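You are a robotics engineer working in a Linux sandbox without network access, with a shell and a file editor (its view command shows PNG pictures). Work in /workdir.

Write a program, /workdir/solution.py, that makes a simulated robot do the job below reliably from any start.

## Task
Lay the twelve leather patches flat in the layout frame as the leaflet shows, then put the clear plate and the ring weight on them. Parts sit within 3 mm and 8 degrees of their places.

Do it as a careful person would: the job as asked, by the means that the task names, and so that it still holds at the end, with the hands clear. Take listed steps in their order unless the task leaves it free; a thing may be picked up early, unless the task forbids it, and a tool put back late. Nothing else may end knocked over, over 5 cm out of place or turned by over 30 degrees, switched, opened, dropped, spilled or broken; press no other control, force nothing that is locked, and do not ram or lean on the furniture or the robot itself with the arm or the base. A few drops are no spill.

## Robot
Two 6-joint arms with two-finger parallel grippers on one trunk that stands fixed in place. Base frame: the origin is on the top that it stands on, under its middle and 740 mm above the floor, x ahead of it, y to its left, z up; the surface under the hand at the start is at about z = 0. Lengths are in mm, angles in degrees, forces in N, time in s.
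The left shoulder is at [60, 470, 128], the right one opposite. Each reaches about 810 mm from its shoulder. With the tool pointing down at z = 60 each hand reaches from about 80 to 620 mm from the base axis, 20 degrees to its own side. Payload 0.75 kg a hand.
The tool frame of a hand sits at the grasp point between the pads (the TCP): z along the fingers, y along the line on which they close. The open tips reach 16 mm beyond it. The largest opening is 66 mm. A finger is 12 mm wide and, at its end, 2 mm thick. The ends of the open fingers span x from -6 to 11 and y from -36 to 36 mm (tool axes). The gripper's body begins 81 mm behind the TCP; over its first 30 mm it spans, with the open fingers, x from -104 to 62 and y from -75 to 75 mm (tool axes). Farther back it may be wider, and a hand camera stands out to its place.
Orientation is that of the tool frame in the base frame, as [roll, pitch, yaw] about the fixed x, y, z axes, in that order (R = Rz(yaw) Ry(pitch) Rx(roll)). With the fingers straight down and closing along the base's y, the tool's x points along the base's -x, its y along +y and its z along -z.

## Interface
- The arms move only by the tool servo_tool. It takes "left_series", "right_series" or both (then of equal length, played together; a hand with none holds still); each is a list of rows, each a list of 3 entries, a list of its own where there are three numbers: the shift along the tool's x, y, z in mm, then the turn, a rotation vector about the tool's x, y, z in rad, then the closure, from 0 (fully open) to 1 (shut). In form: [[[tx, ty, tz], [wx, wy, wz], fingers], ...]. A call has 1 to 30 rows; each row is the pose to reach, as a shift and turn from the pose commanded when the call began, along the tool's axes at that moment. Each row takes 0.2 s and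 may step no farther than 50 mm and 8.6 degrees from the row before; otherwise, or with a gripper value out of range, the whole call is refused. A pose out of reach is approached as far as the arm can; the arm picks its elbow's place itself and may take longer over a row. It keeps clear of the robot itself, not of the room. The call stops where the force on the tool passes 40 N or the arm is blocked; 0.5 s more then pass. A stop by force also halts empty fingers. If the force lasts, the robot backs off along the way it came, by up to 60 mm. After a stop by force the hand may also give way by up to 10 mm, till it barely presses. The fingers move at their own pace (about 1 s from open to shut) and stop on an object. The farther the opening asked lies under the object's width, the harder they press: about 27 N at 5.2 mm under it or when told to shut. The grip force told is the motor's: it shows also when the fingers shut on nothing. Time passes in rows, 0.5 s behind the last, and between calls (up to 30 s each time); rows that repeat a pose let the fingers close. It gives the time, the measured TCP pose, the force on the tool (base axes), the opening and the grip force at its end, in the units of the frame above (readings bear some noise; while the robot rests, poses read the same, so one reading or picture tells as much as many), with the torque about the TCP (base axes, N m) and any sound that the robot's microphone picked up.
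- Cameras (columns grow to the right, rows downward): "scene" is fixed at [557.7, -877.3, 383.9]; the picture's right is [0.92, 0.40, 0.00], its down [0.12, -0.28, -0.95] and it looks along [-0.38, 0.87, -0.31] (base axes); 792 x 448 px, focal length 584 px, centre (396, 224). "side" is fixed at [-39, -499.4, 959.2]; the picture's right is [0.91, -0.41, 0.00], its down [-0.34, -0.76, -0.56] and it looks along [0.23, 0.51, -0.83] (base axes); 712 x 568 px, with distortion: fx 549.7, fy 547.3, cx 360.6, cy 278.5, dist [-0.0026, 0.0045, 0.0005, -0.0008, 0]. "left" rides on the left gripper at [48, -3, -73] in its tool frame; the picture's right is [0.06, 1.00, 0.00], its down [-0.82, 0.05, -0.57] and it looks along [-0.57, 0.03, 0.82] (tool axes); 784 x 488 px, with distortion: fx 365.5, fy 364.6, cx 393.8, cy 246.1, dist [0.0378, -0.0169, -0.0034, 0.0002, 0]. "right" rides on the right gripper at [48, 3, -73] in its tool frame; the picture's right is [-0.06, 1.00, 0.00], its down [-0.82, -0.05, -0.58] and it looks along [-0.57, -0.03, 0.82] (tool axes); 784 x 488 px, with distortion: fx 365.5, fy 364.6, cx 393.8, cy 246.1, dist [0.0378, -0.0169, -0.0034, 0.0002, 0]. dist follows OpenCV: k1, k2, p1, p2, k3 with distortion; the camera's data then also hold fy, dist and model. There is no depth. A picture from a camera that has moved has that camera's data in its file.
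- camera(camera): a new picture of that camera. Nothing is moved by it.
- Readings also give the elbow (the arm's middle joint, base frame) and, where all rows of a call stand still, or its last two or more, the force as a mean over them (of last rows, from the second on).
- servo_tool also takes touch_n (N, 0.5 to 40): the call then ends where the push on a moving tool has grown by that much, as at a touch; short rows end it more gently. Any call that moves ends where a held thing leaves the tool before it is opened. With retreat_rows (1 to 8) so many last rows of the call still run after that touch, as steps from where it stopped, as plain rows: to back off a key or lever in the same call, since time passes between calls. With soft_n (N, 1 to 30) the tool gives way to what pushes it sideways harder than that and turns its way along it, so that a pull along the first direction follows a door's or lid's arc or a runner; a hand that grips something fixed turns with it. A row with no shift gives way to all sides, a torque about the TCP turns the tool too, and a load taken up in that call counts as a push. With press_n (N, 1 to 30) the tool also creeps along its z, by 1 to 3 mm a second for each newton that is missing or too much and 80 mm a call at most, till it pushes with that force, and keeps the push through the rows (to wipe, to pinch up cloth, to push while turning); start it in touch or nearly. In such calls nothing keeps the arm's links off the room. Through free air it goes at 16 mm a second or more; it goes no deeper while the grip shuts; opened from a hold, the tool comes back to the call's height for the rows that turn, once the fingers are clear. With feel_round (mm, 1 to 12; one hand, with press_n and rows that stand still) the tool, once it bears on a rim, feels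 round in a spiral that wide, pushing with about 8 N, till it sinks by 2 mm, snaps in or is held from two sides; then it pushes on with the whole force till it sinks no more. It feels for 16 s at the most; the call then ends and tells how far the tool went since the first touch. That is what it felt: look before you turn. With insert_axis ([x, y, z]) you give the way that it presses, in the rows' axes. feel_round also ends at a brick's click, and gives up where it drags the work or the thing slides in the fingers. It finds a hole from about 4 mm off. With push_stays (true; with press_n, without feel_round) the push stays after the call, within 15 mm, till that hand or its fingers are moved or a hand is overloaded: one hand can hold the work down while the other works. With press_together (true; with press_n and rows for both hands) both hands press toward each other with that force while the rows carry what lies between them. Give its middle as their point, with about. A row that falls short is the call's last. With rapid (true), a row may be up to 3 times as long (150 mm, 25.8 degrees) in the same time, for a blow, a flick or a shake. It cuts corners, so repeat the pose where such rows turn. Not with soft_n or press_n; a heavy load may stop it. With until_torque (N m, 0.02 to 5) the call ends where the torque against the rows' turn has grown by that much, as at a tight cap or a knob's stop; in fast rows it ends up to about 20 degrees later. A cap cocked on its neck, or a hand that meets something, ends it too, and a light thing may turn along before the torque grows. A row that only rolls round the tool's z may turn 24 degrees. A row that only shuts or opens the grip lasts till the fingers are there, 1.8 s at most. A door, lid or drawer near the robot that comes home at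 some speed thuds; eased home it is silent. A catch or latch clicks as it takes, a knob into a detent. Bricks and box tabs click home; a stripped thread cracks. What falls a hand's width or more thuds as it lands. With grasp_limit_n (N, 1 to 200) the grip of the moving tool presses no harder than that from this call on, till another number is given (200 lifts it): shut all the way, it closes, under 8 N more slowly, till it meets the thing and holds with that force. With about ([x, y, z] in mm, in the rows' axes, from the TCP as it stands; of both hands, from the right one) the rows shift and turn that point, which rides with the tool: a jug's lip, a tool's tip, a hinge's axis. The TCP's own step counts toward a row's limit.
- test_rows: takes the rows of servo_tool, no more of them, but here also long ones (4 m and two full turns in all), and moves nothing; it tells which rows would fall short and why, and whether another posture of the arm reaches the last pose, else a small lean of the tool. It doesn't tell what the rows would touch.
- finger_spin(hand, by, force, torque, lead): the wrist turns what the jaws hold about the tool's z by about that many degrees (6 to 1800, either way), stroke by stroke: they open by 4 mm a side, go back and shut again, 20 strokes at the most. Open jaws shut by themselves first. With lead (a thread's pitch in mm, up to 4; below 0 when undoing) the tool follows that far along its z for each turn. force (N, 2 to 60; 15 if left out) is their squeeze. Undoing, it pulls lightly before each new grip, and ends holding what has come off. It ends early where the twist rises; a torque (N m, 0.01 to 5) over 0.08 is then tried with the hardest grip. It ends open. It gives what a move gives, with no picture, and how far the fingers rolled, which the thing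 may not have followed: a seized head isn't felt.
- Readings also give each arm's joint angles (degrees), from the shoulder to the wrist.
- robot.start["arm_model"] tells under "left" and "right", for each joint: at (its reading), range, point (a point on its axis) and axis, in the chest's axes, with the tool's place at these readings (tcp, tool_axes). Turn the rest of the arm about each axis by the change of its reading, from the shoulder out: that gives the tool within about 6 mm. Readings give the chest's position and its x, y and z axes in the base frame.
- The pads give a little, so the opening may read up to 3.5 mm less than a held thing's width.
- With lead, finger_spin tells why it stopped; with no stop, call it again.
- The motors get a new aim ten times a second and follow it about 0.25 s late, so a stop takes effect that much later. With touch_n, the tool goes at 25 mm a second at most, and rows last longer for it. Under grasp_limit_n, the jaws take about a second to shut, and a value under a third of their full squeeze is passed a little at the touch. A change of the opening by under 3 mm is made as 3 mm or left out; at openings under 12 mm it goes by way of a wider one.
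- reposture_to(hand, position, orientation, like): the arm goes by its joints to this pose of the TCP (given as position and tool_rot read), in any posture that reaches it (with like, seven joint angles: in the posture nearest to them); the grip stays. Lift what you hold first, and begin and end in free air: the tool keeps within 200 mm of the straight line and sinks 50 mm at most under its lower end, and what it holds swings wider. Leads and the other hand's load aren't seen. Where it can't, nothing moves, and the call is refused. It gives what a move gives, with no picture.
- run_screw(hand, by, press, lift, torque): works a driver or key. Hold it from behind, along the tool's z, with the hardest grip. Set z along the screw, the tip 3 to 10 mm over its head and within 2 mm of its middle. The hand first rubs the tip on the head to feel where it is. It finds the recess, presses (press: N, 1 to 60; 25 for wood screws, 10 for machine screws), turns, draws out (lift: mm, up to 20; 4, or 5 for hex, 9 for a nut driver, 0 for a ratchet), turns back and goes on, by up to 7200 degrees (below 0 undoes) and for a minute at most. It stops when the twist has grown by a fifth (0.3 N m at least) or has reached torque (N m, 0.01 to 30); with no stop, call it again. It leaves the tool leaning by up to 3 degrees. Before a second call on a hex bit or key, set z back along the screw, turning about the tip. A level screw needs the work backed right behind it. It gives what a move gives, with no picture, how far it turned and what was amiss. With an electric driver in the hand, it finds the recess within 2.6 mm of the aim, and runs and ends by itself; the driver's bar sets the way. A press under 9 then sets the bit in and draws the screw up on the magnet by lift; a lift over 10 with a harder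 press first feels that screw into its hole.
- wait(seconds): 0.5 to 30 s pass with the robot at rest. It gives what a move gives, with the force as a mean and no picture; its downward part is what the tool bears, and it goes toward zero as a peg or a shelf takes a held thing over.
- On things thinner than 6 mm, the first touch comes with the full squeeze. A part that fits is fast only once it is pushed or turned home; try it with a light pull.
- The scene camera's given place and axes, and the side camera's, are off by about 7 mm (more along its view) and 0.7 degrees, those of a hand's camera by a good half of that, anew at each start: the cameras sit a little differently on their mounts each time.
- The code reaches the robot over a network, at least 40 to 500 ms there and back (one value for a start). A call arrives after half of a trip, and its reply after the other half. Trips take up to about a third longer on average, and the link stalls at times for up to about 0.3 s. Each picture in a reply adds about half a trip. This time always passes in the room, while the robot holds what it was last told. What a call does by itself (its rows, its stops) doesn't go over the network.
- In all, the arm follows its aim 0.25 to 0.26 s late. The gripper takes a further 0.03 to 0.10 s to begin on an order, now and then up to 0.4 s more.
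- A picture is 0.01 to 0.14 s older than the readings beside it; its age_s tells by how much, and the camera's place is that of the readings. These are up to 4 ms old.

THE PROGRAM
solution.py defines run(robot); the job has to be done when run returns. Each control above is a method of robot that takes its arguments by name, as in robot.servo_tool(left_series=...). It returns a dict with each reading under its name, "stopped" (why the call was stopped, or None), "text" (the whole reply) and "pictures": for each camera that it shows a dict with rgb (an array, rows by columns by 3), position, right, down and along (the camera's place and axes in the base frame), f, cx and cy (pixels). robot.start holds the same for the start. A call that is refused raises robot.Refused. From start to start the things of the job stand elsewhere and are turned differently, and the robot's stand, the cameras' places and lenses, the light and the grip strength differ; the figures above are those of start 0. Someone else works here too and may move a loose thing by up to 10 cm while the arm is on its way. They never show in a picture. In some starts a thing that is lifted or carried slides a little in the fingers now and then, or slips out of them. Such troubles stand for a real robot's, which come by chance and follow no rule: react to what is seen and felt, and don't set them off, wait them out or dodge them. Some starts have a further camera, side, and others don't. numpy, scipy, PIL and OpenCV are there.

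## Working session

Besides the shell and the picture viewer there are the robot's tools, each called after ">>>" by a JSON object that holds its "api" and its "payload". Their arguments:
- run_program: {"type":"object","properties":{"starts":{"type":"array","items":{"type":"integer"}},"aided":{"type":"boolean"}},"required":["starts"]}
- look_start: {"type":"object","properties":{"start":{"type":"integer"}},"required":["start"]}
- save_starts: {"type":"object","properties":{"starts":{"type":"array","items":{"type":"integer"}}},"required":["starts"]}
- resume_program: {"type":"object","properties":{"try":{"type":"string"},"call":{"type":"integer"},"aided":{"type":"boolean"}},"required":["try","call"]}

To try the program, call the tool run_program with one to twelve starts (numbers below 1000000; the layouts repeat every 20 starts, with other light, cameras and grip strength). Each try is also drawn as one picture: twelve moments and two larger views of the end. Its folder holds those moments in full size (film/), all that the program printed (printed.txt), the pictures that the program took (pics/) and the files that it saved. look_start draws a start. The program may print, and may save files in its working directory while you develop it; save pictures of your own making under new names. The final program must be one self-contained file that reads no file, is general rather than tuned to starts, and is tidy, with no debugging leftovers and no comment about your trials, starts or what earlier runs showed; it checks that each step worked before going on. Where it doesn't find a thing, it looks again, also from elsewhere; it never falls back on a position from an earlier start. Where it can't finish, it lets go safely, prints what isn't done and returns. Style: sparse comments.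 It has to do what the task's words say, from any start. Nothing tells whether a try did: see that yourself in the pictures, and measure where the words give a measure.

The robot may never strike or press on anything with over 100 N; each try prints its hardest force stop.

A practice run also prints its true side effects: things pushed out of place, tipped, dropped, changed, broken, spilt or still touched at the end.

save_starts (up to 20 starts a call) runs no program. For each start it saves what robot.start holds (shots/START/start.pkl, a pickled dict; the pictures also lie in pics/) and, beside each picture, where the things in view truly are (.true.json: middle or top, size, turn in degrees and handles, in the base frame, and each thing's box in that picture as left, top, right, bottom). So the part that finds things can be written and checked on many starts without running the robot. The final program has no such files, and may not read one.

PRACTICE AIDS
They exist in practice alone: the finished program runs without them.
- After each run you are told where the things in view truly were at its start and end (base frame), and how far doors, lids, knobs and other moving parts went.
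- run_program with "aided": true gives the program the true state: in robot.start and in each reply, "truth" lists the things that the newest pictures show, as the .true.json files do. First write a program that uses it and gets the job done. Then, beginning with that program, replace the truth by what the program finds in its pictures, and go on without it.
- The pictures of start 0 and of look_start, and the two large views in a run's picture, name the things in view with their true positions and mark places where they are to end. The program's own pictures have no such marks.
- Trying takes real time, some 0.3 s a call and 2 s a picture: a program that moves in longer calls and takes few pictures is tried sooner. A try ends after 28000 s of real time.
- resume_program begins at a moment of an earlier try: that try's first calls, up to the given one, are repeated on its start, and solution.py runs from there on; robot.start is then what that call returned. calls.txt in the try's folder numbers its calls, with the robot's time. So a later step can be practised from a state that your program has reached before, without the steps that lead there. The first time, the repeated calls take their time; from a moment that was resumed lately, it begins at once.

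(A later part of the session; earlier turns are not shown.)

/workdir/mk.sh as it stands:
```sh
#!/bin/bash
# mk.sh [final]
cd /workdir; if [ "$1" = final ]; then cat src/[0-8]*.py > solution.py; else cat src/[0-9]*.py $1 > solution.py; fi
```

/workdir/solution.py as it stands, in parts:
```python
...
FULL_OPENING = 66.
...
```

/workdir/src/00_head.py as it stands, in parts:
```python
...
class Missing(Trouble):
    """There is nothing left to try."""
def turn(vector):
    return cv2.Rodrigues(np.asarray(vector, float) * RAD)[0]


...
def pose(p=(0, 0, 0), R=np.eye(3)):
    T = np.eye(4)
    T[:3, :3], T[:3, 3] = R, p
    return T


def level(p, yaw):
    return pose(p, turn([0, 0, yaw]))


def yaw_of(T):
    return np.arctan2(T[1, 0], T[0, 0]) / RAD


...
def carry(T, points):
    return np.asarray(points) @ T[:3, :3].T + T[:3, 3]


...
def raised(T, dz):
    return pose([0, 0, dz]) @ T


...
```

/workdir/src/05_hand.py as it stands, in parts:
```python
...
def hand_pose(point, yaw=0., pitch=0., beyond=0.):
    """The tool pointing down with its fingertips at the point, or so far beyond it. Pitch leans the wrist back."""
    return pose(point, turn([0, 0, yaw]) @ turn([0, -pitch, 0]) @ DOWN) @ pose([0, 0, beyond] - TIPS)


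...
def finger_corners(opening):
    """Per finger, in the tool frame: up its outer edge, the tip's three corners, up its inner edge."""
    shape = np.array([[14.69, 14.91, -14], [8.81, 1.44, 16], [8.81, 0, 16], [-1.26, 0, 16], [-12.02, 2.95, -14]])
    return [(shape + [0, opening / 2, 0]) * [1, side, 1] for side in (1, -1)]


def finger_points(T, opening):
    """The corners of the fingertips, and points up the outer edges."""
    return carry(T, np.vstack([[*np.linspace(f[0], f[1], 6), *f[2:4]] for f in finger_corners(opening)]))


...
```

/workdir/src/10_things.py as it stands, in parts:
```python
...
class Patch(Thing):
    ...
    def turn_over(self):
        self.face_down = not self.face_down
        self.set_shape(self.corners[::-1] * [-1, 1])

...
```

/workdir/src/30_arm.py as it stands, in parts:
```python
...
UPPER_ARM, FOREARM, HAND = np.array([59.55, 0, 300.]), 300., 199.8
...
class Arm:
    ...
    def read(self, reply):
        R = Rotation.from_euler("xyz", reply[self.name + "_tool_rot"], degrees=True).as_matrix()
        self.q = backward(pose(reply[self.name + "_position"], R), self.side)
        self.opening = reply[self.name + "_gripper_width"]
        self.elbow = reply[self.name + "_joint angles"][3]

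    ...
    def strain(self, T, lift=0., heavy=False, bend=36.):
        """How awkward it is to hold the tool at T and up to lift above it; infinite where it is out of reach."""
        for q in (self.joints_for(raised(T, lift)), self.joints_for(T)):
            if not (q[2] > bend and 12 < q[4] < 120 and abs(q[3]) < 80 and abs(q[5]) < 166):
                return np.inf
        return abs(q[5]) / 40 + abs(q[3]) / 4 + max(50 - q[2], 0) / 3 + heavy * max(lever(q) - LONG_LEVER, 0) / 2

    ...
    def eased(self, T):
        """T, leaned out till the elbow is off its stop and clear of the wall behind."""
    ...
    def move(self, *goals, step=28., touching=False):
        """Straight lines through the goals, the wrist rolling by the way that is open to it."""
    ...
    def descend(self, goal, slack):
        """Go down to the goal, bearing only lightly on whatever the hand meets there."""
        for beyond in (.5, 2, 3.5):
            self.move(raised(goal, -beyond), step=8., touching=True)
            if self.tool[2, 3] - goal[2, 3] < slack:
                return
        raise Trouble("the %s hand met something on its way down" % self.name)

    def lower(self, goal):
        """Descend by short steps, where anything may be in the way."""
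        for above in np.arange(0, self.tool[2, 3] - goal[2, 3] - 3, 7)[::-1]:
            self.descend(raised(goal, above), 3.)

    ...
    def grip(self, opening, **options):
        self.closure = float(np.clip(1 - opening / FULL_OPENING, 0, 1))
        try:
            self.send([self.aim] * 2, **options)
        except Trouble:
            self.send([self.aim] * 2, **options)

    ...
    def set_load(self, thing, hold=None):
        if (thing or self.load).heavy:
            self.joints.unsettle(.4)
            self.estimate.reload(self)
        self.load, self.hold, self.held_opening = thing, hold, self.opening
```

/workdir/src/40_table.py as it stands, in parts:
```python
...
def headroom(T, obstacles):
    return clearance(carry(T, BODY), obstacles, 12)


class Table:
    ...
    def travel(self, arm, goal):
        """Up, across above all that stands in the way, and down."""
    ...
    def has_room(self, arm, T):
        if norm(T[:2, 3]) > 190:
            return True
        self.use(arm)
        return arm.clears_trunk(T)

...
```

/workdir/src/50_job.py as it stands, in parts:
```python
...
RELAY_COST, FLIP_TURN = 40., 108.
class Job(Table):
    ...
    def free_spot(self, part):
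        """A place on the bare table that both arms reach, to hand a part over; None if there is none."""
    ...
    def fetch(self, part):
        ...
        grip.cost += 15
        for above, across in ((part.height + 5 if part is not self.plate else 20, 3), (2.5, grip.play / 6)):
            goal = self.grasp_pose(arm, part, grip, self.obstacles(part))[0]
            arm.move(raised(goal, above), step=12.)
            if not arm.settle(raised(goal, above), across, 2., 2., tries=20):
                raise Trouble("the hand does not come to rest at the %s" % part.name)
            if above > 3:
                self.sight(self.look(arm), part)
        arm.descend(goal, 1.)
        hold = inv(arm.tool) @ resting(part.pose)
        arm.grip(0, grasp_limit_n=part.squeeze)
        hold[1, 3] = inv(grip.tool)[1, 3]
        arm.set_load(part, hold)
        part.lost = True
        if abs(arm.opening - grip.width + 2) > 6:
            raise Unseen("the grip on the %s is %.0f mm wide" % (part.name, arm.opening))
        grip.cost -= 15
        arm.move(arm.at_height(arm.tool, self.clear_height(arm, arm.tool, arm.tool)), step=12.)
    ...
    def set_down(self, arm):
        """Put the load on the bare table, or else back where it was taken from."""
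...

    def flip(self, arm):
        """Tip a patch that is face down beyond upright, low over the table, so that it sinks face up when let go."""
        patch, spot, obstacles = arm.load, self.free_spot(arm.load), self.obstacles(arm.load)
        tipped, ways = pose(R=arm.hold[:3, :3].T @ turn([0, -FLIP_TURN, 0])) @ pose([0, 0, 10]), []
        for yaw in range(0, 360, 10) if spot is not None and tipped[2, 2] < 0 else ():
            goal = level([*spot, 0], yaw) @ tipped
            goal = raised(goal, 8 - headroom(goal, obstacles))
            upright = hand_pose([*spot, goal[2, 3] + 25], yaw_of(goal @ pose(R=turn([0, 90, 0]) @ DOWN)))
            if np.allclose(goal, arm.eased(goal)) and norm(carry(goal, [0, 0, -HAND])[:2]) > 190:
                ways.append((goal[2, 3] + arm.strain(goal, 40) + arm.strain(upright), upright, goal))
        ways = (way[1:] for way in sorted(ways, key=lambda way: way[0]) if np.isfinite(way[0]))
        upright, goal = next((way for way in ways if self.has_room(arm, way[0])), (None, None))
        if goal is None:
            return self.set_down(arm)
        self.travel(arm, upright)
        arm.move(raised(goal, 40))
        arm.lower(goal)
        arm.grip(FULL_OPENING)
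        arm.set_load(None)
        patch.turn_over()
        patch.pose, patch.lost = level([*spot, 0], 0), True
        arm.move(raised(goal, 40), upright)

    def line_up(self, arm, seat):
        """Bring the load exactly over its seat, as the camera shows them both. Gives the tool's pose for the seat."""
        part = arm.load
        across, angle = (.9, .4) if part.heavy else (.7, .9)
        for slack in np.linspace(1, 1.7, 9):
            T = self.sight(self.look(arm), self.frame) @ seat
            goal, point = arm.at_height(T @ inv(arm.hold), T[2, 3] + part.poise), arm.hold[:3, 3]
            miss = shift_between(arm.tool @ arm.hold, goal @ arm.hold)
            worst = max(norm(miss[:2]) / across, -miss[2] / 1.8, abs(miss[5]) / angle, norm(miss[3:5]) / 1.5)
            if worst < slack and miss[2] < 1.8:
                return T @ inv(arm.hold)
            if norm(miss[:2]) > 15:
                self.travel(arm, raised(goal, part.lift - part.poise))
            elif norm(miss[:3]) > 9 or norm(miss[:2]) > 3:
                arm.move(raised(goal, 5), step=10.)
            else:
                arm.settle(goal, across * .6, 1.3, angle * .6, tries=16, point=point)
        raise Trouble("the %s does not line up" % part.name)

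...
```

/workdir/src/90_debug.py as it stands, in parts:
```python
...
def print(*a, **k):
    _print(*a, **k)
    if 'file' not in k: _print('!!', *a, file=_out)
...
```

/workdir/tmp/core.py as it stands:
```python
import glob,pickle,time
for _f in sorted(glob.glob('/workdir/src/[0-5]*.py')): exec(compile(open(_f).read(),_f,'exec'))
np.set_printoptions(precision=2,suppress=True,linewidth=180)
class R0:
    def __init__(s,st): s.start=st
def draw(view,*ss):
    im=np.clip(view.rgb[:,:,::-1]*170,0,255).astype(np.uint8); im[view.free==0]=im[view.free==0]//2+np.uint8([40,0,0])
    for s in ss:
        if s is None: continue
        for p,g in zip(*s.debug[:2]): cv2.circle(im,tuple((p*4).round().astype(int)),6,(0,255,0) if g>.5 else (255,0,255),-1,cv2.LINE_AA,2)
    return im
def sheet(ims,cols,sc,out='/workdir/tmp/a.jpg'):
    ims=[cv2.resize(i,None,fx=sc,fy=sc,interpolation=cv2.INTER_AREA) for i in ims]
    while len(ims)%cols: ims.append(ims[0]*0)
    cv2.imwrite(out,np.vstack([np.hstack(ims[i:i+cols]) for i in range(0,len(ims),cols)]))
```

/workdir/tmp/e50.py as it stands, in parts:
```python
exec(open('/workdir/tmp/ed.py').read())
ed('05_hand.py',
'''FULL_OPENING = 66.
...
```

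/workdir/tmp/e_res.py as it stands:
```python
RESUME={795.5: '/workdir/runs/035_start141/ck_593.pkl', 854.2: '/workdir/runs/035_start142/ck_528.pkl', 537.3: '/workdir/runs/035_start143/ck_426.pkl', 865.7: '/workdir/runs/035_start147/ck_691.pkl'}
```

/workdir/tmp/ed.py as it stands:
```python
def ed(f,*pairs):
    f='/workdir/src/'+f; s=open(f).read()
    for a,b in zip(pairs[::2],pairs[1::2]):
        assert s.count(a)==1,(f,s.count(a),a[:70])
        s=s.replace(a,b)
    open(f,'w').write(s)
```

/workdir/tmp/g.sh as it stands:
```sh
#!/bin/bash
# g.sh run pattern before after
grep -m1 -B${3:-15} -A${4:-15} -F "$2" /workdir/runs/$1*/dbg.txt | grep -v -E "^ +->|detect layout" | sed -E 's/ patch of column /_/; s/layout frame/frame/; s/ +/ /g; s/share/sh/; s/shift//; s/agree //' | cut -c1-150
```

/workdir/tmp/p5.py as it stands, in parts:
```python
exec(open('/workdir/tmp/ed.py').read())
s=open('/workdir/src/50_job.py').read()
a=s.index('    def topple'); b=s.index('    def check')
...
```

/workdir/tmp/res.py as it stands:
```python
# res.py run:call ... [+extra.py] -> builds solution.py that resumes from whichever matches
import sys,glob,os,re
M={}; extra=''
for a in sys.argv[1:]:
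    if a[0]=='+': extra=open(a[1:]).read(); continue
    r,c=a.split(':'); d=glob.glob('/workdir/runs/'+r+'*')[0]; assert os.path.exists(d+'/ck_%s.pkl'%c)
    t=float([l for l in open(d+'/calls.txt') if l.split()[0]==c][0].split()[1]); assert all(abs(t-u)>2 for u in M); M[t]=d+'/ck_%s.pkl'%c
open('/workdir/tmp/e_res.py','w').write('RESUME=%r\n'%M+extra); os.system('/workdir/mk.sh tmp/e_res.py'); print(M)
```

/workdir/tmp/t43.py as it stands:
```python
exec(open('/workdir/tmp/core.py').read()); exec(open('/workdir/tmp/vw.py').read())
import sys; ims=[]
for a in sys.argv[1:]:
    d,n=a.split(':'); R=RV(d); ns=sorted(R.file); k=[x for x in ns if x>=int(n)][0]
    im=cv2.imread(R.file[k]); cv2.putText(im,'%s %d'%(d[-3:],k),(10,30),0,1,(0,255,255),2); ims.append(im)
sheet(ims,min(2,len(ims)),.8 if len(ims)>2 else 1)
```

```bash
cd /workdir && cat > tmp/e51.py <<'E'
exec(open('/workdir/tmp/ed.py').read())
s=open('/workdir/src/50_job.py').read()
a=s.index('    def flip(self'); b=s.index('    def line_up(self')
s=s[:a]+'''    def plan_flip(self, arm, spot):
        """Tool poses over a spot: upright, and tipped as low as may be. None if the arm cannot take them."""
        tipped = pose(R=arm.hold[:3, :3].T @ turn([0, -FLIP_TURN, 0])) @ pose([0, 0, 10])
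        obstacles, ways = self.obstacles(arm.load), []
        for yaw in range(0, 360, 10):
            goal = level([*spot, 0], yaw) @ tipped
            goal = raised(goal, 8 - headroom(goal, obstacles))
            upright = hand_pose([*spot, goal[2, 3] + 25], yaw_of(goal) + 180)
            cost = goal[2, 3] + arm.strain(goal, 40) + arm.strain(upright)
            wrist = carry(goal, [0, 0, -HAND])
            if np.isfinite(cost) and wrist[2] > goal[2, 3] and norm(wrist[:2]) > 190 and np.allclose(goal, arm.eased(goal)):
                ways.append((cost, upright, goal))
        return next((way[1:] for way in sorted(ways, key=lambda way: way[0]) if self.has_room(arm, way[1])), None)

    def flip(self, arm):
        """Tip a patch that is face down beyond upright, so that it sinks face up when it is let go."""
        patch, spot = arm.load, self.free_spot(arm.load)
        way = spot is not None and self.plan_flip(arm, spot)
        if not way:
            return self.set_down(arm)
        upright, goal = way
        self.travel(arm, upright)
        arm.move(raised(goal, 40))
        arm.lower(goal)
        arm.grip(FULL_OPENING)
        arm.set_load(None)
        patch.turn_over()
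        patch.pose, patch.lost = level([*spot, 0], 0), True
        arm.move(raised(goal, 40), upright)

'''+s[b:]
open('/workdir/src/50_job.py','w').write(s)
E
python tmp/e51.py; for r in 148 150 151 156; do echo == $r; grep -E "STAGED|^STEP" runs/045_start$r/dbg.txt | grep -A2 -E "call (169|176|315|1[45][0-9])$" | cut -c1-90 | head -8; done
```

```text
== 148
!! STAGED early drop red 2 [314. 350.  94.] call 169
STEP red patch of column 2 call 174 t 226.1
STEP red patch of column 2 call 176 t 227.5
== 150
!! STAGED early drop bro 1 [ 320. -254.   59.] call 176
STEP brown patch of column 1 call 181 t 249.1
STEP brown patch of column 1 call 219 t 312.6
== 151
!! STAGED early drop bla 3 [323. 361.  57.] call 315
STEP black patch of column 3 call 320 t 485.1
STEP black patch of column 3 call 334 t 507.5
== 156
```

```bash
cd /workdir && grep -E "STAGED|^STEP" runs/045_start156/dbg.txt | sed -n 12,22p | cut -c1-90;  grep -E "STAGED|^STEP" runs/045_start146/dbg.txt | grep -E -B1 -A2 "STAGED" | tail -22 | cut -c1-90
cat > tmp/stop1.py <<'E'

# stop after the part in trouble has been laid
_bring = Job.bring
def _b(self, part):
    todo = part.rest is None
    _bring(self, part)
    if todo: raise Missing('practice ends')
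Job.bring = _b
_find = Job.find
E
sed -n '/def work/,$p' src/50_job.py | head -12
```

```text
STEP grey patch of column 1 call 127 t 180.7
STEP grey patch of column 1 call 137 t 196.4
STEP grey patch of column 1 call 139 t 198.2
STEP grey patch of column 1 call 150 t 211.2
STEP grey patch of column 1 call 153 t 216.6
STEP grey patch of column 1 call 159 t 226.9
STEP grey patch of column 1 call 171 t 246.2
STEP grey patch of column 1 call 173 t 251.0
STEP grey patch of column 1 call 177 t 265.8
STEP grey patch of column 1 call 188 t 290.1
STEP grey patch of column 1 call 190 t 295.6
STEP grey patch of column 2 call 269 t 417.1
STEP grey patch of column 2 call 271 t 418.7
--
STEP red patch of column 3 call 407 t 585.0
!! STAGED early drop red 3 [239.  97.  55.] call 408
STEP red patch of column 3 call 413 t 597.6
STEP red patch of column 3 call 415 t 599.4
--
STEP black patch of column 3 call 446 t 636.8
!! STAGED early drop bla 3 [270. 351.  54.] call 449
STEP black patch of column 3 call 453 t 649.6
STEP black patch of column 3 call 455 t 651.9
--
STEP black patch of column 4 call 491 t 706.4
!! STAGED early drop bla 4 [ 190. -127.   55.] call 492
STEP black patch of column 4 call 496 t 715.8
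STEP black patch of column 4 call 498 t 718.0
--
STEP red patch of column 4 call 599 t 855.6
!! STAGED early drop red 4 [222. 185.  59.] call 600
STEP red patch of column 4 call 604 t 866.3
STEP red patch of column 4 call 610 t 873.5
    def work(self):
        for arm in self.arms:
            self.insist(self.wake, arm)
        self.insist(self.calibrate)
        for arm in self.arms:
            self.insist(self.survey, arm)
        for part in self.parts:
            if part.lost:
                self.insist(self.find, part)
        for patch in self.patches:
            self.bring(patch)
        for patch in self.insist(self.review):
```

```bash
cd /workdir && python tmp/res.py 045_start148:174 045_start150:181 045_start151:320 045_start156:153 +tmp/stop1.py
```

```text
{226.1: '/workdir/runs/045_start148/ck_174.pkl', 249.1: '/workdir/runs/045_start150/ck_181.pkl', 485.1: '/workdir/runs/045_start151/ck_320.pkl', 216.6: '/workdir/runs/045_start156/ck_153.pkl'}
```

>>> {"api": "resume_program", "payload": {"try": "runs/045_start150", "call": 181, "aided": true}}

```text
start 150: the program ran to its end; ended at 387 s after 94 calls; force stops 5, the hardest at 48 N; side effects: none; picture: runs/047_start150/film.png
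truly, at the start (base frame, mm): layout frame middle [339.0, 32.0, 19.0], turned -91.0 degrees; leather patch middle [245.0, -255.0, 19.0], turned -83.0 degrees; leather patch middle [252.0, 273.0, 19.0], turned -101.0 degrees; leather patch middle [316.0, -258.0, 19.0], turned -86.0 degrees; leather patch middle [329.0, 363.0, 19.0], turned -95.0 degrees; leather patch middle [318.0, -170.0, 19.0], turned -77.0 degrees; leather patch middle [247.0, 448.0, 19.0], turned -98.0 degrees; leather patch middle [319.0, -342.0, 19.0], turned -87.0 degrees; leather patch middle [329.0, 279.0, 19.0], turned -78.0 degrees; leather patch middle [323.0, 449.0, 19.0], turned -103.0 degrees; leather patch middle [247.0, -170.0, 19.0], turned -84.0 degrees; leather patch middle [240.0, -341.0, 19.0], turned -95.0 degrees; leather patch middle [248.0, 364.0, 19.0], turned -79.0 degrees; pressing plate middle [451.0, 365.0, 51.0], turned -89.0 degrees; ring weight middle [499.0, -233.0, 25.0], turned -5.0 degrees; patch board middle [361.0, -258.0, 9.0], turned -91.0 degrees
truly, at the end (base frame, mm): layout frame middle [339.0, 32.0, 19.0], turned -91.0 degrees; leather patch middle [296.0, 109.0, 18.0], turned -91.0 degrees; leather patch middle [339.0, 111.0, 18.0], turned -90.0 degrees; leather patch middle [383.0, 112.0, 18.0], turned -91.0 degrees; leather patch middle [329.0, 362.0, 19.0], turned -95.0 degrees; leather patch middle [319.0, -170.0, 19.0], turned -77.0 degrees; leather patch middle [248.0, 447.0, 19.0], turned -98.0 degrees; leather patch middle [319.0, -342.0, 19.0], turned -87.0 degrees; leather patch middle [330.0, 278.0, 19.0], turned -78.0 degrees; leather patch middle [323.0, 449.0, 19.0], turned -103.0 degrees; leather patch middle [247.0, -169.0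, 19.0], turned -84.0 degrees; leather patch middle [240.0, -340.0, 19.0], turned -95.0 degrees; leather patch middle [248.0, 363.0, 19.0], turned -79.0 degrees; pressing plate middle [451.0, 365.0, 51.0], turned -89.0 degrees; ring weight middle [499.0, -232.0, 25.0], turned -5.0 degrees; patch board middle [369.0, 364.0, 11.0], turned -89.0 degrees
again (call 196): the right hand met something on its way down
again (call 206): the right hand met something on its way down
stopped: practice ends
not done: red patch of column 2, black patch of column 2, grey patch of column 2, brown patch of column 3, red patch of column 3, black patch of column 3, black patch of column 4, grey patch of column 4, red patch of column 4, clear plate, ring weight
cpu 15 s, nudges 0
```

```bash
cd /workdir && cat > tmp/d.sh <<'E'
#!/bin/bash
# d.sh run [regex]: condensed log
grep -E "${2:-STEP|plan |^  [a-z]|call|descend|grip|REST|!!|identify}" /workdir/runs/$1*/dbg.txt | sed -E 's/ patch of column /_/; s/layout frame/frame/; s/ +/ /g; s/share/sh/; s/shift//; s/agree //' | cut -c1-130
E
chmod +x tmp/d.sh; tmp/d.sh 047_start150 "STEP|plan |^  [a-z]|call|descend|grip|REST|!!" | head -60; ls runs/047_start150/film | head -20
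```

```text
 find brown_1
STEP brown_1 call 187 t 258.7
 fetch brown_1
 plan right cost -177 width 40.8 play 14 tilt 35 yaw -77 at [ 275.95 -229.83 12.49 -5.68 4.53 -76.64]
!! again (call 196): the right hand met something on its way down
 grip 66.0 -> 65.9
STEP brown_1 call 198 t 282.4
 fetch brown_1
 plan right cost -162 width 40.8 play 14 tilt 35 yaw -77 at [ 276.46 -228.69 9.12 -3.85 4.74 -77.43]
!! again (call 206): the right hand met something on its way down
 grip 66.0 -> 65.9
STEP brown_1 call 208 t 292.6
 fetch brown_1
 plan right cost -147 width 40.8 play 14 tilt 35 yaw -77 at [ 276.39 -228.71 9. -3.29 4.5 -77.5 ]
!! again the right hand met something on its way down
 grip 66.0 -> 65.9
STEP brown_1 call 218 t 303.3
 fetch brown_1
 plan right cost -107 width 40.8 play 14 tilt 28 yaw -77 at [ 276.36 -228.74 8.94 -3.06 4.49 -77.54]
!! again the right hand met something on its way down
 grip 66.0 -> 65.9
STEP brown_1 call 229 t 314.6
 fetch brown_1
 plan right cost -132 width 40.8 play 14 tilt 35 yaw -77 at [ 276.06 -228.74 8.73 -2.93 4.45 -77.51]
 descend 1 [-0.88 -0.34 -0.58 -0.19 0.38 -0.15]
 grip 0 -> 40.3
STEP brown_1 call 237 t 325.9
 deliver right
 flip right
 descend 1 [-0.99 -0.24 1.81 -0.1 -0.04 0.34]
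 descend 1 [-0.39 -0.62 0.53 -0.17 -0.23 0.43]
 descend 1 [-0.57 -1.3 -0.24 -0.08 -0.33 0.35]
 descend 1 [-0.76 -1.28 0.09 -0.07 -0.23 0.35]
 descend 1 [-0.35 -0.76 1.44 0.19 -0.34 0.29]
 descend 1 [-0.15 -1.34 0.86 0.08 -0.23 0.48]
 grip 66.0 -> 65.9
STEP brown_1 call 248 t 346.0
 find brown_1
STEP brown_1 call 252 t 357.6
 fetch brown_1
 plan left cost 6 width 44.4 play 14 tilt 0 yaw 0 at [154.02 35.4 3.87 -2.33 -1.66 88.74]
 descend 1 [-0.29 -0.16 0.57 -0.11 -0.07 0.09]
 grip 0 -> 43.5
STEP brown_1 call 261 t 371.5
 deliver left
 grip 48.0 -> 48.5
STEP brown_1 call 273 t 384.3
 check brown_1 
 REST brown_1 True [ 0.75 0.22 0.01 -0. -0.03 -0.27] 1.24 TRUTH tilt 0 z [16.0, 21.0]
!! stopped: practice ends
!! not done: red_2, black patch of column 2, grey patch of column 2, brown patch of column 3, red patch of column 3, black patch o
00_0s.png
01_19s.png
02_47s.png
03_70s.png
04_93s.png
05_115s.png
06_150s.png
07_177s.png
08_230s.png
09_273s.png
10_337s.png
11_387s.png
```

View /workdir/runs/047_start150/film.png

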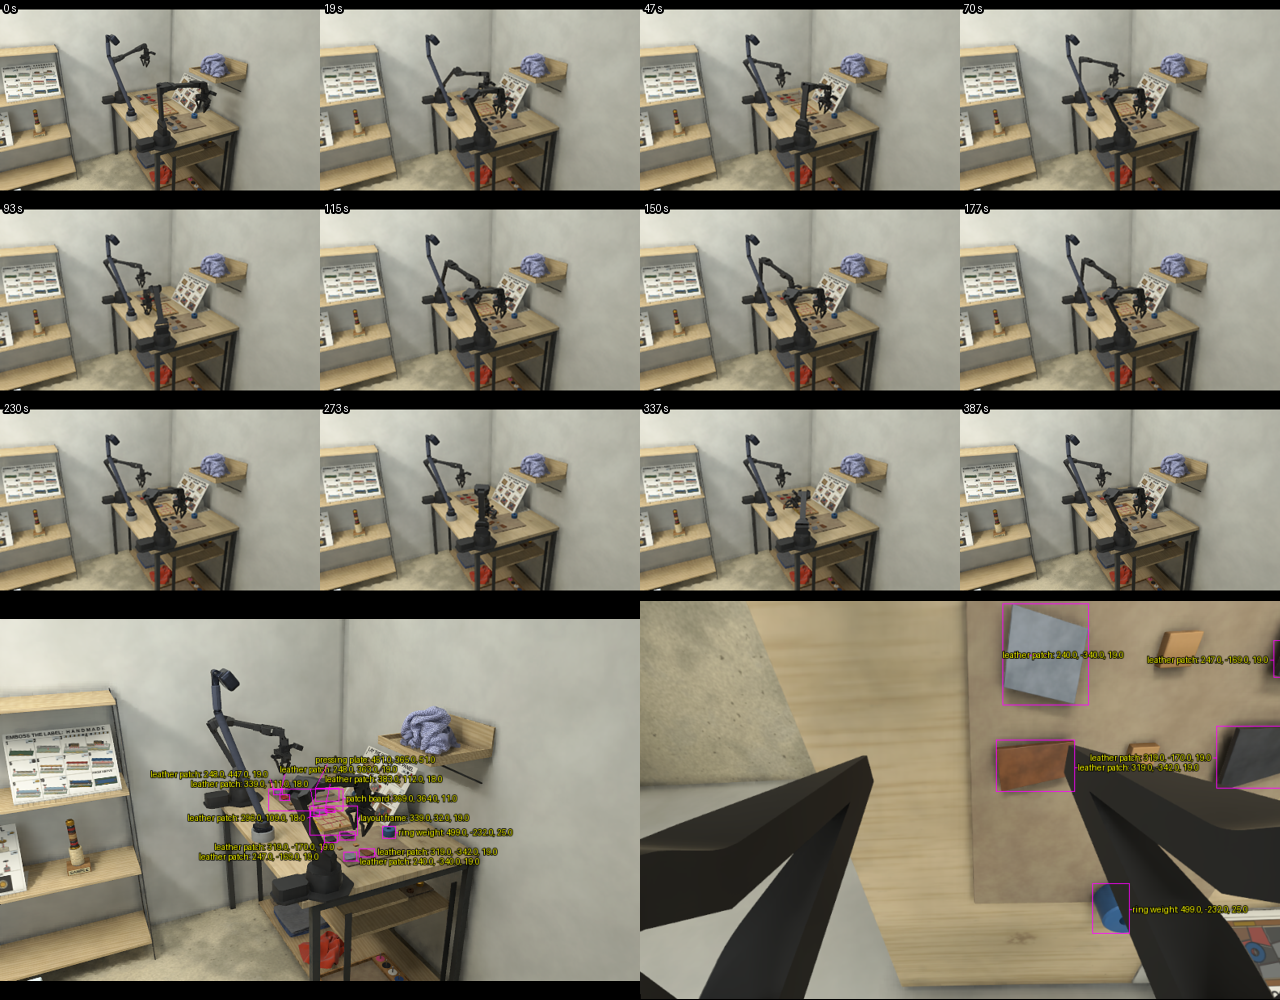

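```bash
cd /workdir && tmp/g.sh 047_start150 "again (call 196)" 9 1; python - <<'E'
import pickle,numpy as np
L=pickle.load(open('/workdir/runs/047_start150/log.pkl','rb'))
for i in range(189,197):
    n,kw,d=L[i]
    print(i,n,d.get('right_position'),d.get('right_tool_rot'),d.get('right_contact_force'),d.get('right_gripper_width'))
E
ls runs/047_start150/pics | head -8; sed -n 1,12p tmp/vw.py | cut -c1-200
```

```text
 [pic 190 right]
 identify brown_1: 0.95 sh 1.00  [ 1.65 2.66 -2.47 1.62 0.16 -0.64]
 sight brown_1: 0.96 sh 1.00  [ 1.64 2.62 -2.29 1.6 0.36 -0.47]
 settle True 0 [-0.93 0.62 -0.39 -0.19 0.1 0.4 ]
 [pic 192 right]
 sight brown_1: 0.97 sh 1.00  [-0.45 0.1 -0.87 -0.13 -1.41 -0.22]
 settle True 0 [-1.24 -1.23 -1.81 0.05 0.17 -0.15]
!! again (call 196): the right hand met something on its way down
 grip 66.0 -> 65.9
189 servo_tool [264.4, -237.9, 66.3] [-179.2, -28.0, 26.5] [1.0, 0.3, 1.0] 54.3
190 camera None None None None
191 servo_tool [267.4, -235.9, 35.2] [-177.3, -28.7, 25.0] [-0.6, 0.6, 1.8] 54.3
192 camera None None None None
193 servo_tool [267.3, -233.9, 28.5] [-178.4, -29.9, 25.9] [-0.1, 0.2, 1.8] 54.3
194 servo_tool [267.5, -233.7, 25.6] [-178.4, -30.2, 26.1] [-1.0, -0.3, 5.0] 54.3
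195 servo_tool [268.0, -233.3, 25.5] [-178.4, -30.5, 26.3] [-2.3, -1.3, 8.5] 54.3
196 servo_tool [268.1, -232.7, 25.6] [-178.4, -30.7, 26.5] [-2.8, -1.4, 12.3] 54.3
213_right.json
213_right.png
215_right.json
215_right.png
218_right.json
218_right.png
222_right.json
222_right.png
# exec after core. RV(run) gives .views (dicts), .view(rec) -> View, .truth(n)
import os
class RV:
    def __init__(s,d):
        s.d=sorted(glob.glob('/workdir/runs/%03d_*'%d))[-1] if isinstance(d,int) else glob.glob('/workdir/runs/'+d+'*')[0]
        s.log=pickle.load(open(s.d+'/log.pkl','rb')); s.views=pickle.load(open(s.d+'/views.pkl','rb'))
        files=[f for f in sorted(glob.glob(s.d+'/pics/*.png'),key=lambda f:int(os.path.basename(f).split('_')[0])) if not os.path.basename(f).startswith('000_')]
        cams=[i for i,l in enumerate(s.log) if l[0]=='camera']
        s.file=dict(zip(cams,files[len(files)-len(cams):] if len(files)>len(cams) else files))
        s.patches=[Patch(c,r) for c in range(4) for r in range(3)]
        s.things={t.name:t for t in s.patches+[Frame(s.patches),Plate(),Ring()]}
    def view(s,r):
```

```bash
cd /workdir && python tmp/t43.py 047_start150:190 047_start150:192 047_start150:233 047_start150:250
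```

```text
(no output)
```

View /workdir/tmp/a.jpg

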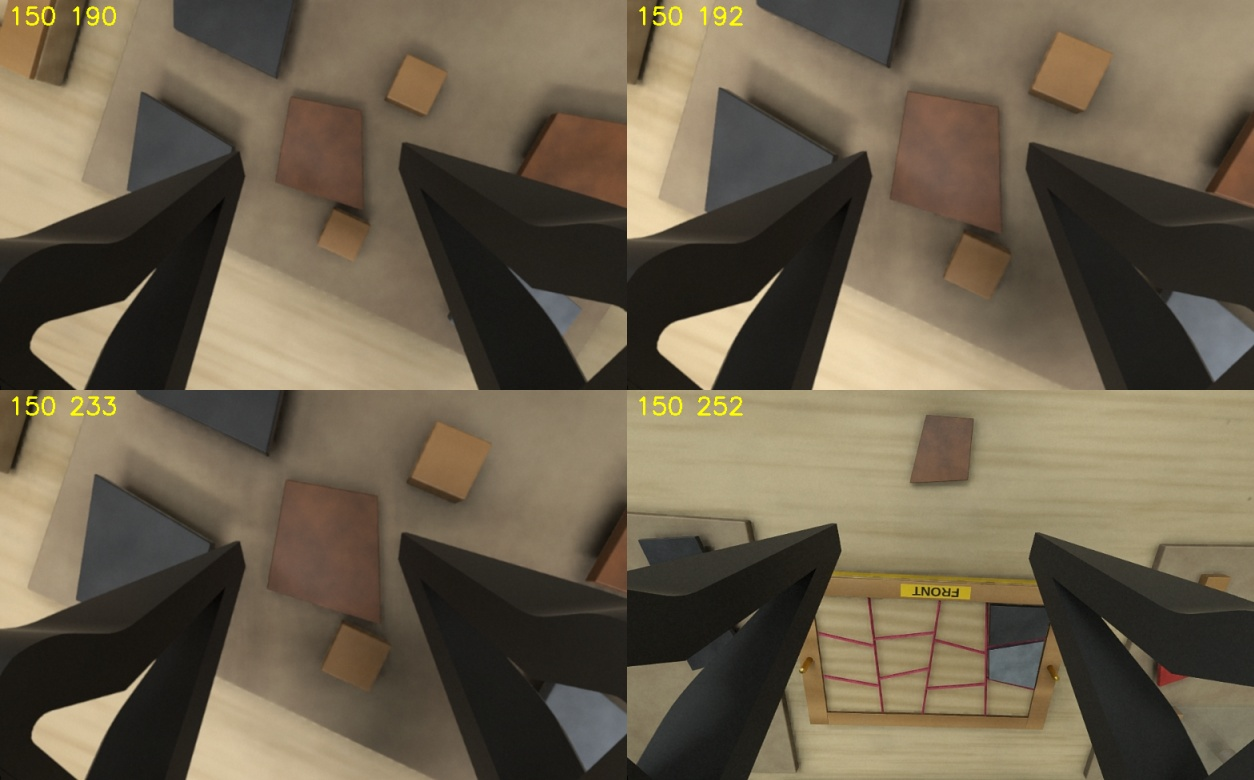

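```bash
cd /workdir && cat > tmp/e52.py <<'E'
exec(open('/workdir/tmp/ed.py').read())
ed('05_hand.py','''    """The corners of the fingertips, and points up the outer edges."""
    return carry(T, np.vstack([[*np.linspace(f[0], f[1], 6), *f[2:4]] for f in finger_corners(opening)]))
''','''    """Points along the fingers' edges, down to the corners of their tips."""
    return carry(T, np.vstack([np.linspace(f[i], f[j], 6) for f in finger_corners(opening) for i, j in ((0, 1), (3, 4))]))
''')
ed('50_job.py','''        arm.descend(goal, 1.)
        hold =''','''        arm.descend(goal, 2.5 if part.stray else 1.)
        hold =''')
E
python tmp/e52.py; python tmp/res.py 045_start148:174 045_start150:181 045_start151:320 045_start156:153 +tmp/stop1.py
```

```text
{226.1: '/workdir/runs/045_start148/ck_174.pkl', 249.1: '/workdir/runs/045_start150/ck_181.pkl', 485.1: '/workdir/runs/045_start151/ck_320.pkl', 216.6: '/workdir/runs/045_start156/ck_153.pkl'}
```

>>> {"api": "resume_program", "payload": {"try": "runs/045_start148", "call": 174, "aided": true}}

```text
start 148: the program ran to its end; ended at 328 s after 60 calls; force stops 0; side effects: none; picture: runs/048_start148/film.png
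truly, at the start (base frame, mm): layout frame middle [291.0, 62.0, 19.0], turned -95.0 degrees; leather patch middle [233.0, -232.0, 19.0], turned -87.0 degrees; leather patch middle [247.0, 263.0, 19.0], turned -102.0 degrees; leather patch middle [303.0, -239.0, 19.0], turned -90.0 degrees; leather patch middle [325.0, 351.0, 19.0], turned -96.0 degrees; leather patch middle [311.0, -152.0, 19.0], turned -81.0 degrees; leather patch middle [245.0, 438.0, 19.0], turned -99.0 degrees; leather patch middle [300.0, -324.0, 19.0], turned -91.0 degrees; leather patch middle [324.0, 267.0, 19.0], turned -79.0 degrees; leather patch middle [320.0, 438.0, 19.0], turned -104.0 degrees; leather patch middle [240.0, -147.0, 19.0], turned -88.0 degrees; leather patch middle [222.0, -317.0, 19.0], turned -99.0 degrees; leather patch middle [244.0, 353.0, 19.0], turned -80.0 degrees; pressing plate middle [447.0, 352.0, 51.0], turned -90.0 degrees; ring weight middle [374.0, -364.0, 25.0], turned -139.0 degrees; patch board middle [347.0, -243.0, 9.0], turned -95.0 degrees
truly, at the end (base frame, mm): layout frame middle [291.0, 62.0, 19.0], turned -95.0 degrees; leather patch middle [254.0, 141.0, 18.0], turned -96.0 degrees; leather patch middle [297.0, 140.0, 18.0], turned -96.0 degrees; leather patch middle [341.0, 139.0, 18.0], turned -94.0 degrees; leather patch middle [253.0, 91.0, 18.0], turned -94.0 degrees; leather patch middle [311.0, -152.0, 19.0], turned -81.0 degrees; leather patch middle [244.0, 438.0, 19.0], turned -99.0 degrees; leather patch middle [300.0, -324.0, 19.0], turned -91.0 degrees; leather patch middle [324.0, 267.0, 19.0], turned -79.0 degrees; leather patch middle [320.0, 438.0, 19.0], turned -104.0 degrees; leather patch middle [240.0, -147.0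, 19.0], turned -88.0 degrees; leather patch middle [222.0, -317.0, 19.0], turned -99.0 degrees; leather patch middle [243.0, 354.0, 19.0], turned -80.0 degrees; pressing plate middle [446.0, 352.0, 51.0], turned -90.0 degrees; ring weight middle [374.0, -364.0, 25.0], turned -139.0 degrees; patch board middle [364.0, 352.0, 11.0], turned -90.0 degrees
again (call 179): the red patch of column 2 was mistaken
stopped: practice ends
not done: black patch of column 2, grey patch of column 2, brown patch of column 3, red patch of column 3, black patch of column 3, black patch of column 4, grey patch of column 4, red patch of column 4, clear plate, ring weight
cpu 8 s, nudges 0
```

>>> {"api": "resume_program", "payload": {"try": "runs/045_start151", "call": 320, "aided": true}}

```text
start 151: the program ran to its end; ended at 692 s after 113 calls; force stops 0; side effects: none; picture: runs/049_start151/film.png
truly, at the start (base frame, mm): layout frame middle [318.0, 66.0, 19.0], turned -94.0 degrees; leather patch middle [233.0, -244.0, 19.0], turned -83.0 degrees; leather patch middle [247.0, 263.0, 19.0], turned -102.0 degrees; leather patch middle [304.0, -246.0, 19.0], turned -86.0 degrees; leather patch middle [325.0, 351.0, 19.0], turned -96.0 degrees; leather patch middle [304.0, -158.0, 19.0], turned -77.0 degrees; leather patch middle [245.0, 438.0, 19.0], turned -99.0 degrees; leather patch middle [307.0, -330.0, 19.0], turned -87.0 degrees; leather patch middle [324.0, 267.0, 19.0], turned -79.0 degrees; leather patch middle [320.0, 438.0, 19.0], turned -104.0 degrees; leather patch middle [233.0, -159.0, 19.0], turned -84.0 degrees; leather patch middle [229.0, -330.0, 19.0], turned -95.0 degrees; leather patch middle [244.0, 353.0, 19.0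], turned -80.0 degrees; pressing plate middle [447.0, 352.0, 51.0], turned -90.0 degrees; ring weight middle [438.0, -321.0, 25.0], turned -98.0 degrees; patch board middle [348.0, -246.0, 9.0], turned -91.0 degrees
truly, at the end (base frame, mm): layout frame middle [318.0, 66.0, 19.0], turned -94.0 degrees; leather patch middle [281.0, 146.0, 18.0], turned -94.0 degrees; leather patch middle [322.0, 145.0, 18.0], turned -95.0 degrees; leather patch middle [367.0, 143.0, 18.0], turned -95.0 degrees; leather patch middle [280.0, 96.0, 18.0], turned -94.0 degrees; leather patch middle [325.0, 91.0, 18.0], turned -95.0 degrees; leather patch middle [368.0, 89.0, 18.0], turned -93.0 degrees; leather patch middle [270.0, 43.0, 18.0], turned -96.0 degrees; leather patch middle [310.0, 40.0, 18.0], turned -94.0 degrees; leather patch middle [354.0, 37.0, 18.0], turned -94.0 degrees; leather patch middle [232.0, -161.0, 19.0], turned -93.0 degrees; leather patch middle [229.0, -330.0, 19.0], turned -94.0 degrees; leather patch middle [243.0, 353.0, 19.0], turned -79.0 degrees; pressing plate middle [447.0, 352.0, 51.0], turned -90.0 degrees; ring weight middle [438.0, -321.0, 25.0], turned -98.0 degrees; patch board middle [365.0, 352.0, 11.0], turned -90.0 degrees
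again (call 329): the black patch of column 3 is not where it was
again (call 341): the left hand met something on its way down
again (call 351): the left hand met something on its way down
stopped: practice ends
not done: black patch of column 4, grey patch of column 4, red patch of column 4, clear plate, ring weight
cpu 14 s, nudges 0
```

>>> {"api": "resume_program", "payload": {"try": "runs/045_start156", "call": 153, "aided": true}}

```text
start 156: the program ran to its end; ended at 634 s after 258 calls; force stops 10, the hardest at 50 N; side effects: none; picture: runs/050_start156/film.png
truly, at the start (base frame, mm): layout frame middle [285.0, 42.0, 19.0], turned -93.0 degrees; leather patch middle [200.0, -237.0, 19.0], turned -82.0 degrees; leather patch middle [193.0, 282.0, 19.0], turned -106.0 degrees; leather patch middle [271.0, -238.0, 19.0], turned -85.0 degrees; leather patch middle [276.0, 365.0, 19.0], turned -100.0 degrees; leather patch middle [271.0, -151.0, 19.0], turned -76.0 degrees; leather patch middle [202.0, 456.0, 19.0], turned -103.0 degrees; leather patch middle [275.0, -323.0, 19.0], turned -86.0 degrees; leather patch middle [270.0, 281.0, 19.0], turned -83.0 degrees; leather patch middle [277.0, 452.0, 19.0], turned -108.0 degrees; leather patch middle [199.0, -152.0, 19.0], turned -83.0 degrees; leather patch middle [197.0, -323.0, 19.0], turned -94.0 degrees; leather patch middle [196.0, 372.0, 19.0], turned -84.0 degrees; pressing plate middle [398.0, 358.0, 51.0], turned -94.0 degrees; ring weight middle [441.0, -260.0, 25.0], turned -41.0 degrees; patch board middle [315.0, -238.0, 9.0], turned -90.0 degrees
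truly, at the end (base frame, mm): layout frame middle [285.0, 37.0, 19.0], turned -93.0 degrees; leather patch middle [245.0, 116.0, 18.0], turned -94.0 degrees; leather patch middle [261.0, 192.0, 2.0], turned 80.0 degrees; leather patch middle [271.0, -238.0, 19.0], turned -85.0 degrees; leather patch middle [276.0, 364.0, 19.0], turned -100.0 degrees; leather patch middle [271.0, -151.0, 19.0], turned -76.0 degrees; leather patch middle [202.0, 456.0, 19.0], turned -103.0 degrees; leather patch middle [275.0, -323.0, 19.0], turned -86.0 degrees; leather patch middle [271.0, 280.0, 19.0], turned -83.0 degrees; leather patch middle [277.0, 451.0, 19.0], turned -108.0 degrees; leather patch middle [199.0, -152.0, 19.0], turned -83.0 degrees; leather patch middle [197.0, -323.0, 19.0], turned -94.0 degrees; leather patch middle [196.0, 372.0, 19.0], turned -84.0 degrees; pressing plate middle [398.0, 358.0, 51.0], turned -94.0 degrees; ring weight middle [441.0, -260.0, 25.0], turned -41.0 degrees; patch board middle [316.0, 363.0, 11.0], turned -94.0 degrees
 on the tool passed its limit at 42 N (the readings are from after the stop); the commanded pose is n
again (call 268): left arm: stopped in row 1 (left hand): the force on the tool passed its limit at 41 N (the readings are from after the stop); the commanded pose is n
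again (call 294): the hand does not come to rest at the grey patch of column 1
again (call 300): the grey patch of column 1 lies elsewhere than it seemed
again (call 310): left arm: stopped in row 3 (left hand): the held thing left the tool; the commanded pose is now the measured one
again (call 323): left arm: stopped in row 4 (left hand): the held thing left the tool; the commanded pose is now the measured one
again (call 335): left arm: stopped in row 3 (left hand): the held thing left the tool; the commanded pose is now the measured one
again (call 354): left arm: stopped in row 1 (left hand): the force on the tool passed its limit at 41 N (the readings are from after the stop); the commanded pose is n
again (call 370): left arm: stopped in row 1 (left hand): the force on the tool passed its limit at 48 N (the readings are from after the stop); the commanded pose is n
again (call 379): left arm: stopped in row 1 (left hand): the force on the tool passed its limit at 43 N (the readings are from after the stop); the commanded pose is n
again (call 387): left arm: stopped in row 1 (left hand): the force on the tool passed its limit at 48 N (the readings are from after the stop); the commanded pose is n
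again (call 393): left arm: stopped in row 1 (left hand): the force on the tool passed its limit at 49 N (the readings are from after the stop); the commanded pose is n
again (call 401): left arm: stopped in row 1 (left hand): the force on the tool passed its limit at 47 N (the readings are from after the stop); the commanded pose is n
again (call 408): left arm: stopped in row 1 (left hand): the force on the tool passed its limit at 50 N (the readings are from after the stop); the commanded pose is n
stopped: left arm: stopped in row 1 (left hand): the force on the tool passed its limit at 50 N (the readings are from after the stop); the commanded pose is now the measured one
not done: grey patch of column 1, brown patch of column 1, red patch of column 2, black patch of column 2, grey patch of column 2, brown patch of column 3, red patch of column 3, black patch of column 3, black patch of column 4, grey patch of column 4, red patch of column 4, clear plate, ring weight
cpu 50 s, nudges 0
```

```bash
cd /workdir && tmp/d.sh 048_start148 "plan |^  flip|REST|!! again|identify red" | head -20; echo; tmp/d.sh 049_start151 "plan |^  (flip|set_d)|REST|!! again|grip 0" | head -24; echo; tmp/d.sh 050_start156 "plan |^  (flip|set_d)|REST|!! again|grip 0" | cut -c1-105 | head -50
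```

```text
 plan left cost 31 width 44.2 play 4 tilt 0 yaw 6 at [344.82 334.36 19.58 -4.79 -30.12 75.8 ]
 identify red_2: 0.95 sh 0.98  [ 1.57 -0.65 -3.87 -12.36 3.11 -10.9 ]
!! again (call 179): the red_2 was mistaken
 plan left cost -189 width 44.2 play 14 tilt 35 yaw 5 at [346.38 333.7 15.73 1.81 -22.51 -20.73]
 identify red_2: 0.88 sh 1.00  [-0.58 0.54 0.76 -0.2 1.33 0.13]
 flip left
 plan left cost 26 width 46.0 play 14 tilt 0 yaw -90 at [113.98 99.27 1.99 -0.59 1.19 117.5 ]
 identify red_2: 1.00 sh 1.00  [ 0.24 0.08 -1.22 -0.12 0.09 0.07]
 identify red_2: 0.86 sh 1.00  [ 0.02 -0.15 1.45 1.41 9.9 -6.62]
 REST red_2 True [-0.62 0. -0.1 0.06 0. 0.35] 0.94 TRUTH tilt 0 z [16.0, 21.0]

 plan left cost -169 width 43.2 play 14 tilt 35 yaw 176 at [283.19 362.27 15.82 -0.12 15.46 22.84]
!! again (call 329): the black_3 is not where it was
 plan left cost -121 width 43.2 play 14 tilt 28 yaw -4 at [286.68 418.32 16.74 -0. 0. 25.54]
!! again (call 341): the left hand met something on its way down
 plan left cost -106 width 43.2 play 14 tilt 28 yaw -4 at [285.48 420.11 13.27 -0.74 1.16 25.72]
!! again (call 351): the left hand met something on its way down
 plan left cost -91 width 43.2 play 14 tilt 28 yaw -4 at [285.5 420.03 13.38 -0.58 1.35 25.7 ]
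 grip 0 -> 42.9
 flip left
 plan right cost -104 width 49.4 play 14 tilt 28 yaw 74 at [158.49 -20.05 1.43 0.17 -0.59 -21.59]
 grip 0 -> 49.1
 flip right
 plan left cost 9 width 43.2 play 14 tilt 0 yaw -5 at [161.42 88.51 2.86 -1.08 1.11 -51.42]
 grip 0 -> 42.1
 REST black_3 True [0.24 0.08 0.18 0.45 3.27 0.35] 0.94 TRUTH tilt 0 z [16.0, 21.0]

 plan left cost -193 width 50.5 play 14 tilt 35 yaw -6 at [250.7 213.08 7.23 5.65 -14.41 174.53]
 grip 0 -> 0.0
!! again (call 167): the grip on the grey_1 is 0 mm wide
 plan left cost -178 width 50.5 play 14 tilt 35 yaw -6 at [250.37 208.6 7.43 1.81 -1.15 176.02]
 grip 0 -> 49.4
!! again (call 182): left arm: stopped in row 5 (left hand): the held thing left the tool; the commanded 
 plan left cost -178 width 50.5 play 14 tilt 35 yaw -6 at [250.27 208.62 16.77 -0. -0. 174.75]
!! again (call 190): the grey_1 lies elsewhere than it seemed
 plan left cost -161 width 50.7 play 14 tilt 35 yaw -103 at [250.5 209.94 7.86 0.2 -14.09 174.56]
 grip 0 -> 45.8
!! again (call 200): left arm: stopped in row 2 (left hand): the held thing left the tool; the commanded 
 plan left cost -164 width 50.7 play 14 tilt 35 yaw 77 at [248.48 188.33 16.72 -0. -0. 173.14]
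!! again (call 229): the hand does not come to rest at the grey_1
 plan left cost -149 width 50.7 play 14 tilt 35 yaw 77 at [248.44 188.84 16.63 0. -0. 173.53]
!! again (call 250): left arm: stopped in row 1 (left hand): the force on the tool passed its limit at 42
 plan left cost -134 width 50.7 play 14 tilt 35 yaw 77 at [248.38 188.99 16.61 0. 0. 173.62]
!! again (call 268): left arm: stopped in row 1 (left hand): the force on the tool passed its limit at 41
 plan left cost -119 width 50.7 play 14 tilt 35 yaw 77 at [248.33 189.11 16.6 -0. 0.01 173.68]
!! again (call 294): the hand does not come to rest at the grey_1
 plan left cost -91 width 50.7 play 14 tilt 28 yaw -103 at [248.31 189.22 16.59 -0. 0.01 173.73]
!! again (call 300): the grey_1 lies elsewhere than it seemed
 plan left cost -91 width 50.7 play 14 tilt 28 yaw -103 at [249.21 188.58 8.23 -2.51 3. 173.2 ]
 grip 0 -> 47.7
!! again (call 310): left arm: stopped in row 3 (left hand): the held thing left the tool; the commanded 
 plan left cost -91 width 50.7 play 14 tilt 28 yaw -103 at [254.31 185.92 16.85 0. 0. 172.66]
 grip 0 -> 47.0
!! again (call 323): left arm: stopped in row 4 (left hand): the held thing left the tool; the commanded 
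 plan left cost -91 width 50.7 play 14 tilt 28 yaw -103 at [259.75 183.45 16.94 0. 0. 171.81]
 grip 0 -> 47.8
!! again (call 335): left arm: stopped in row 3 (left hand): the held thing left the tool; the commanded 
 plan left cost -178 width 50.5 play 14 tilt 35 yaw -6 at [260.19 183.08 16.96 -0. 0. 169.22]
!! again (call 354): left arm: stopped in row 1 (left hand): the force on the tool passed its limit at 41
 plan left cost -172 width 50.5 play 14 tilt 35 yaw 174 at [261.9 181.6 16.82 0. 0. 169.4 ]
!! again left arm: stopped in row 1 (left hand): the force on the tool passed its limit at 41 N (the read
 plan left cost 7 width 50.5 play 14 tilt 0 yaw -6 at [261.91 182.07 16.86 0. 0. 169.25]
!! again (call 370): left arm: stopped in row 1 (left hand): the force on the tool passed its limit at 48
 plan left cost -157 width 50.5 play 14 tilt 35 yaw 174 at [261.86 182.23 16.85 0. 0.01 169.25]
!! again (call 379): left arm: stopped in row 1 (left hand): the force on the tool passed its limit at 43
 plan left cost -163 width 50.5 play 14 tilt 35 yaw -6 at [261.76 182.32 16.85 0. 0.01 169.23]
!! again (call 387): left arm: stopped in row 1 (left hand): the force on the tool passed its limit at 48
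 plan left cost 22 width 50.5 play 14 tilt 0 yaw -6 at [261.93 182.24 16.84 0. 0.01 169.25]
!! again (call 393): left arm: stopped in row 1 (left hand): the force on the tool passed its limit at 49
 plan left cost -123 width 50.5 play 14 tilt 28 yaw -6 at [261.84 182.34 16.83 0. 0.01 169.21]
!! again (call 401): left arm: stopped in row 1 (left hand): the force on the tool passed its limit at 47
 plan left cost 28 width 50.5 play 14 tilt 0 yaw 174 at [261.84 182.38 16.83 0. 0.01 169.2 ]
!! again (call 408): left arm: stopped in row 1 (left hand): the force on the tool passed its limit at 50
```

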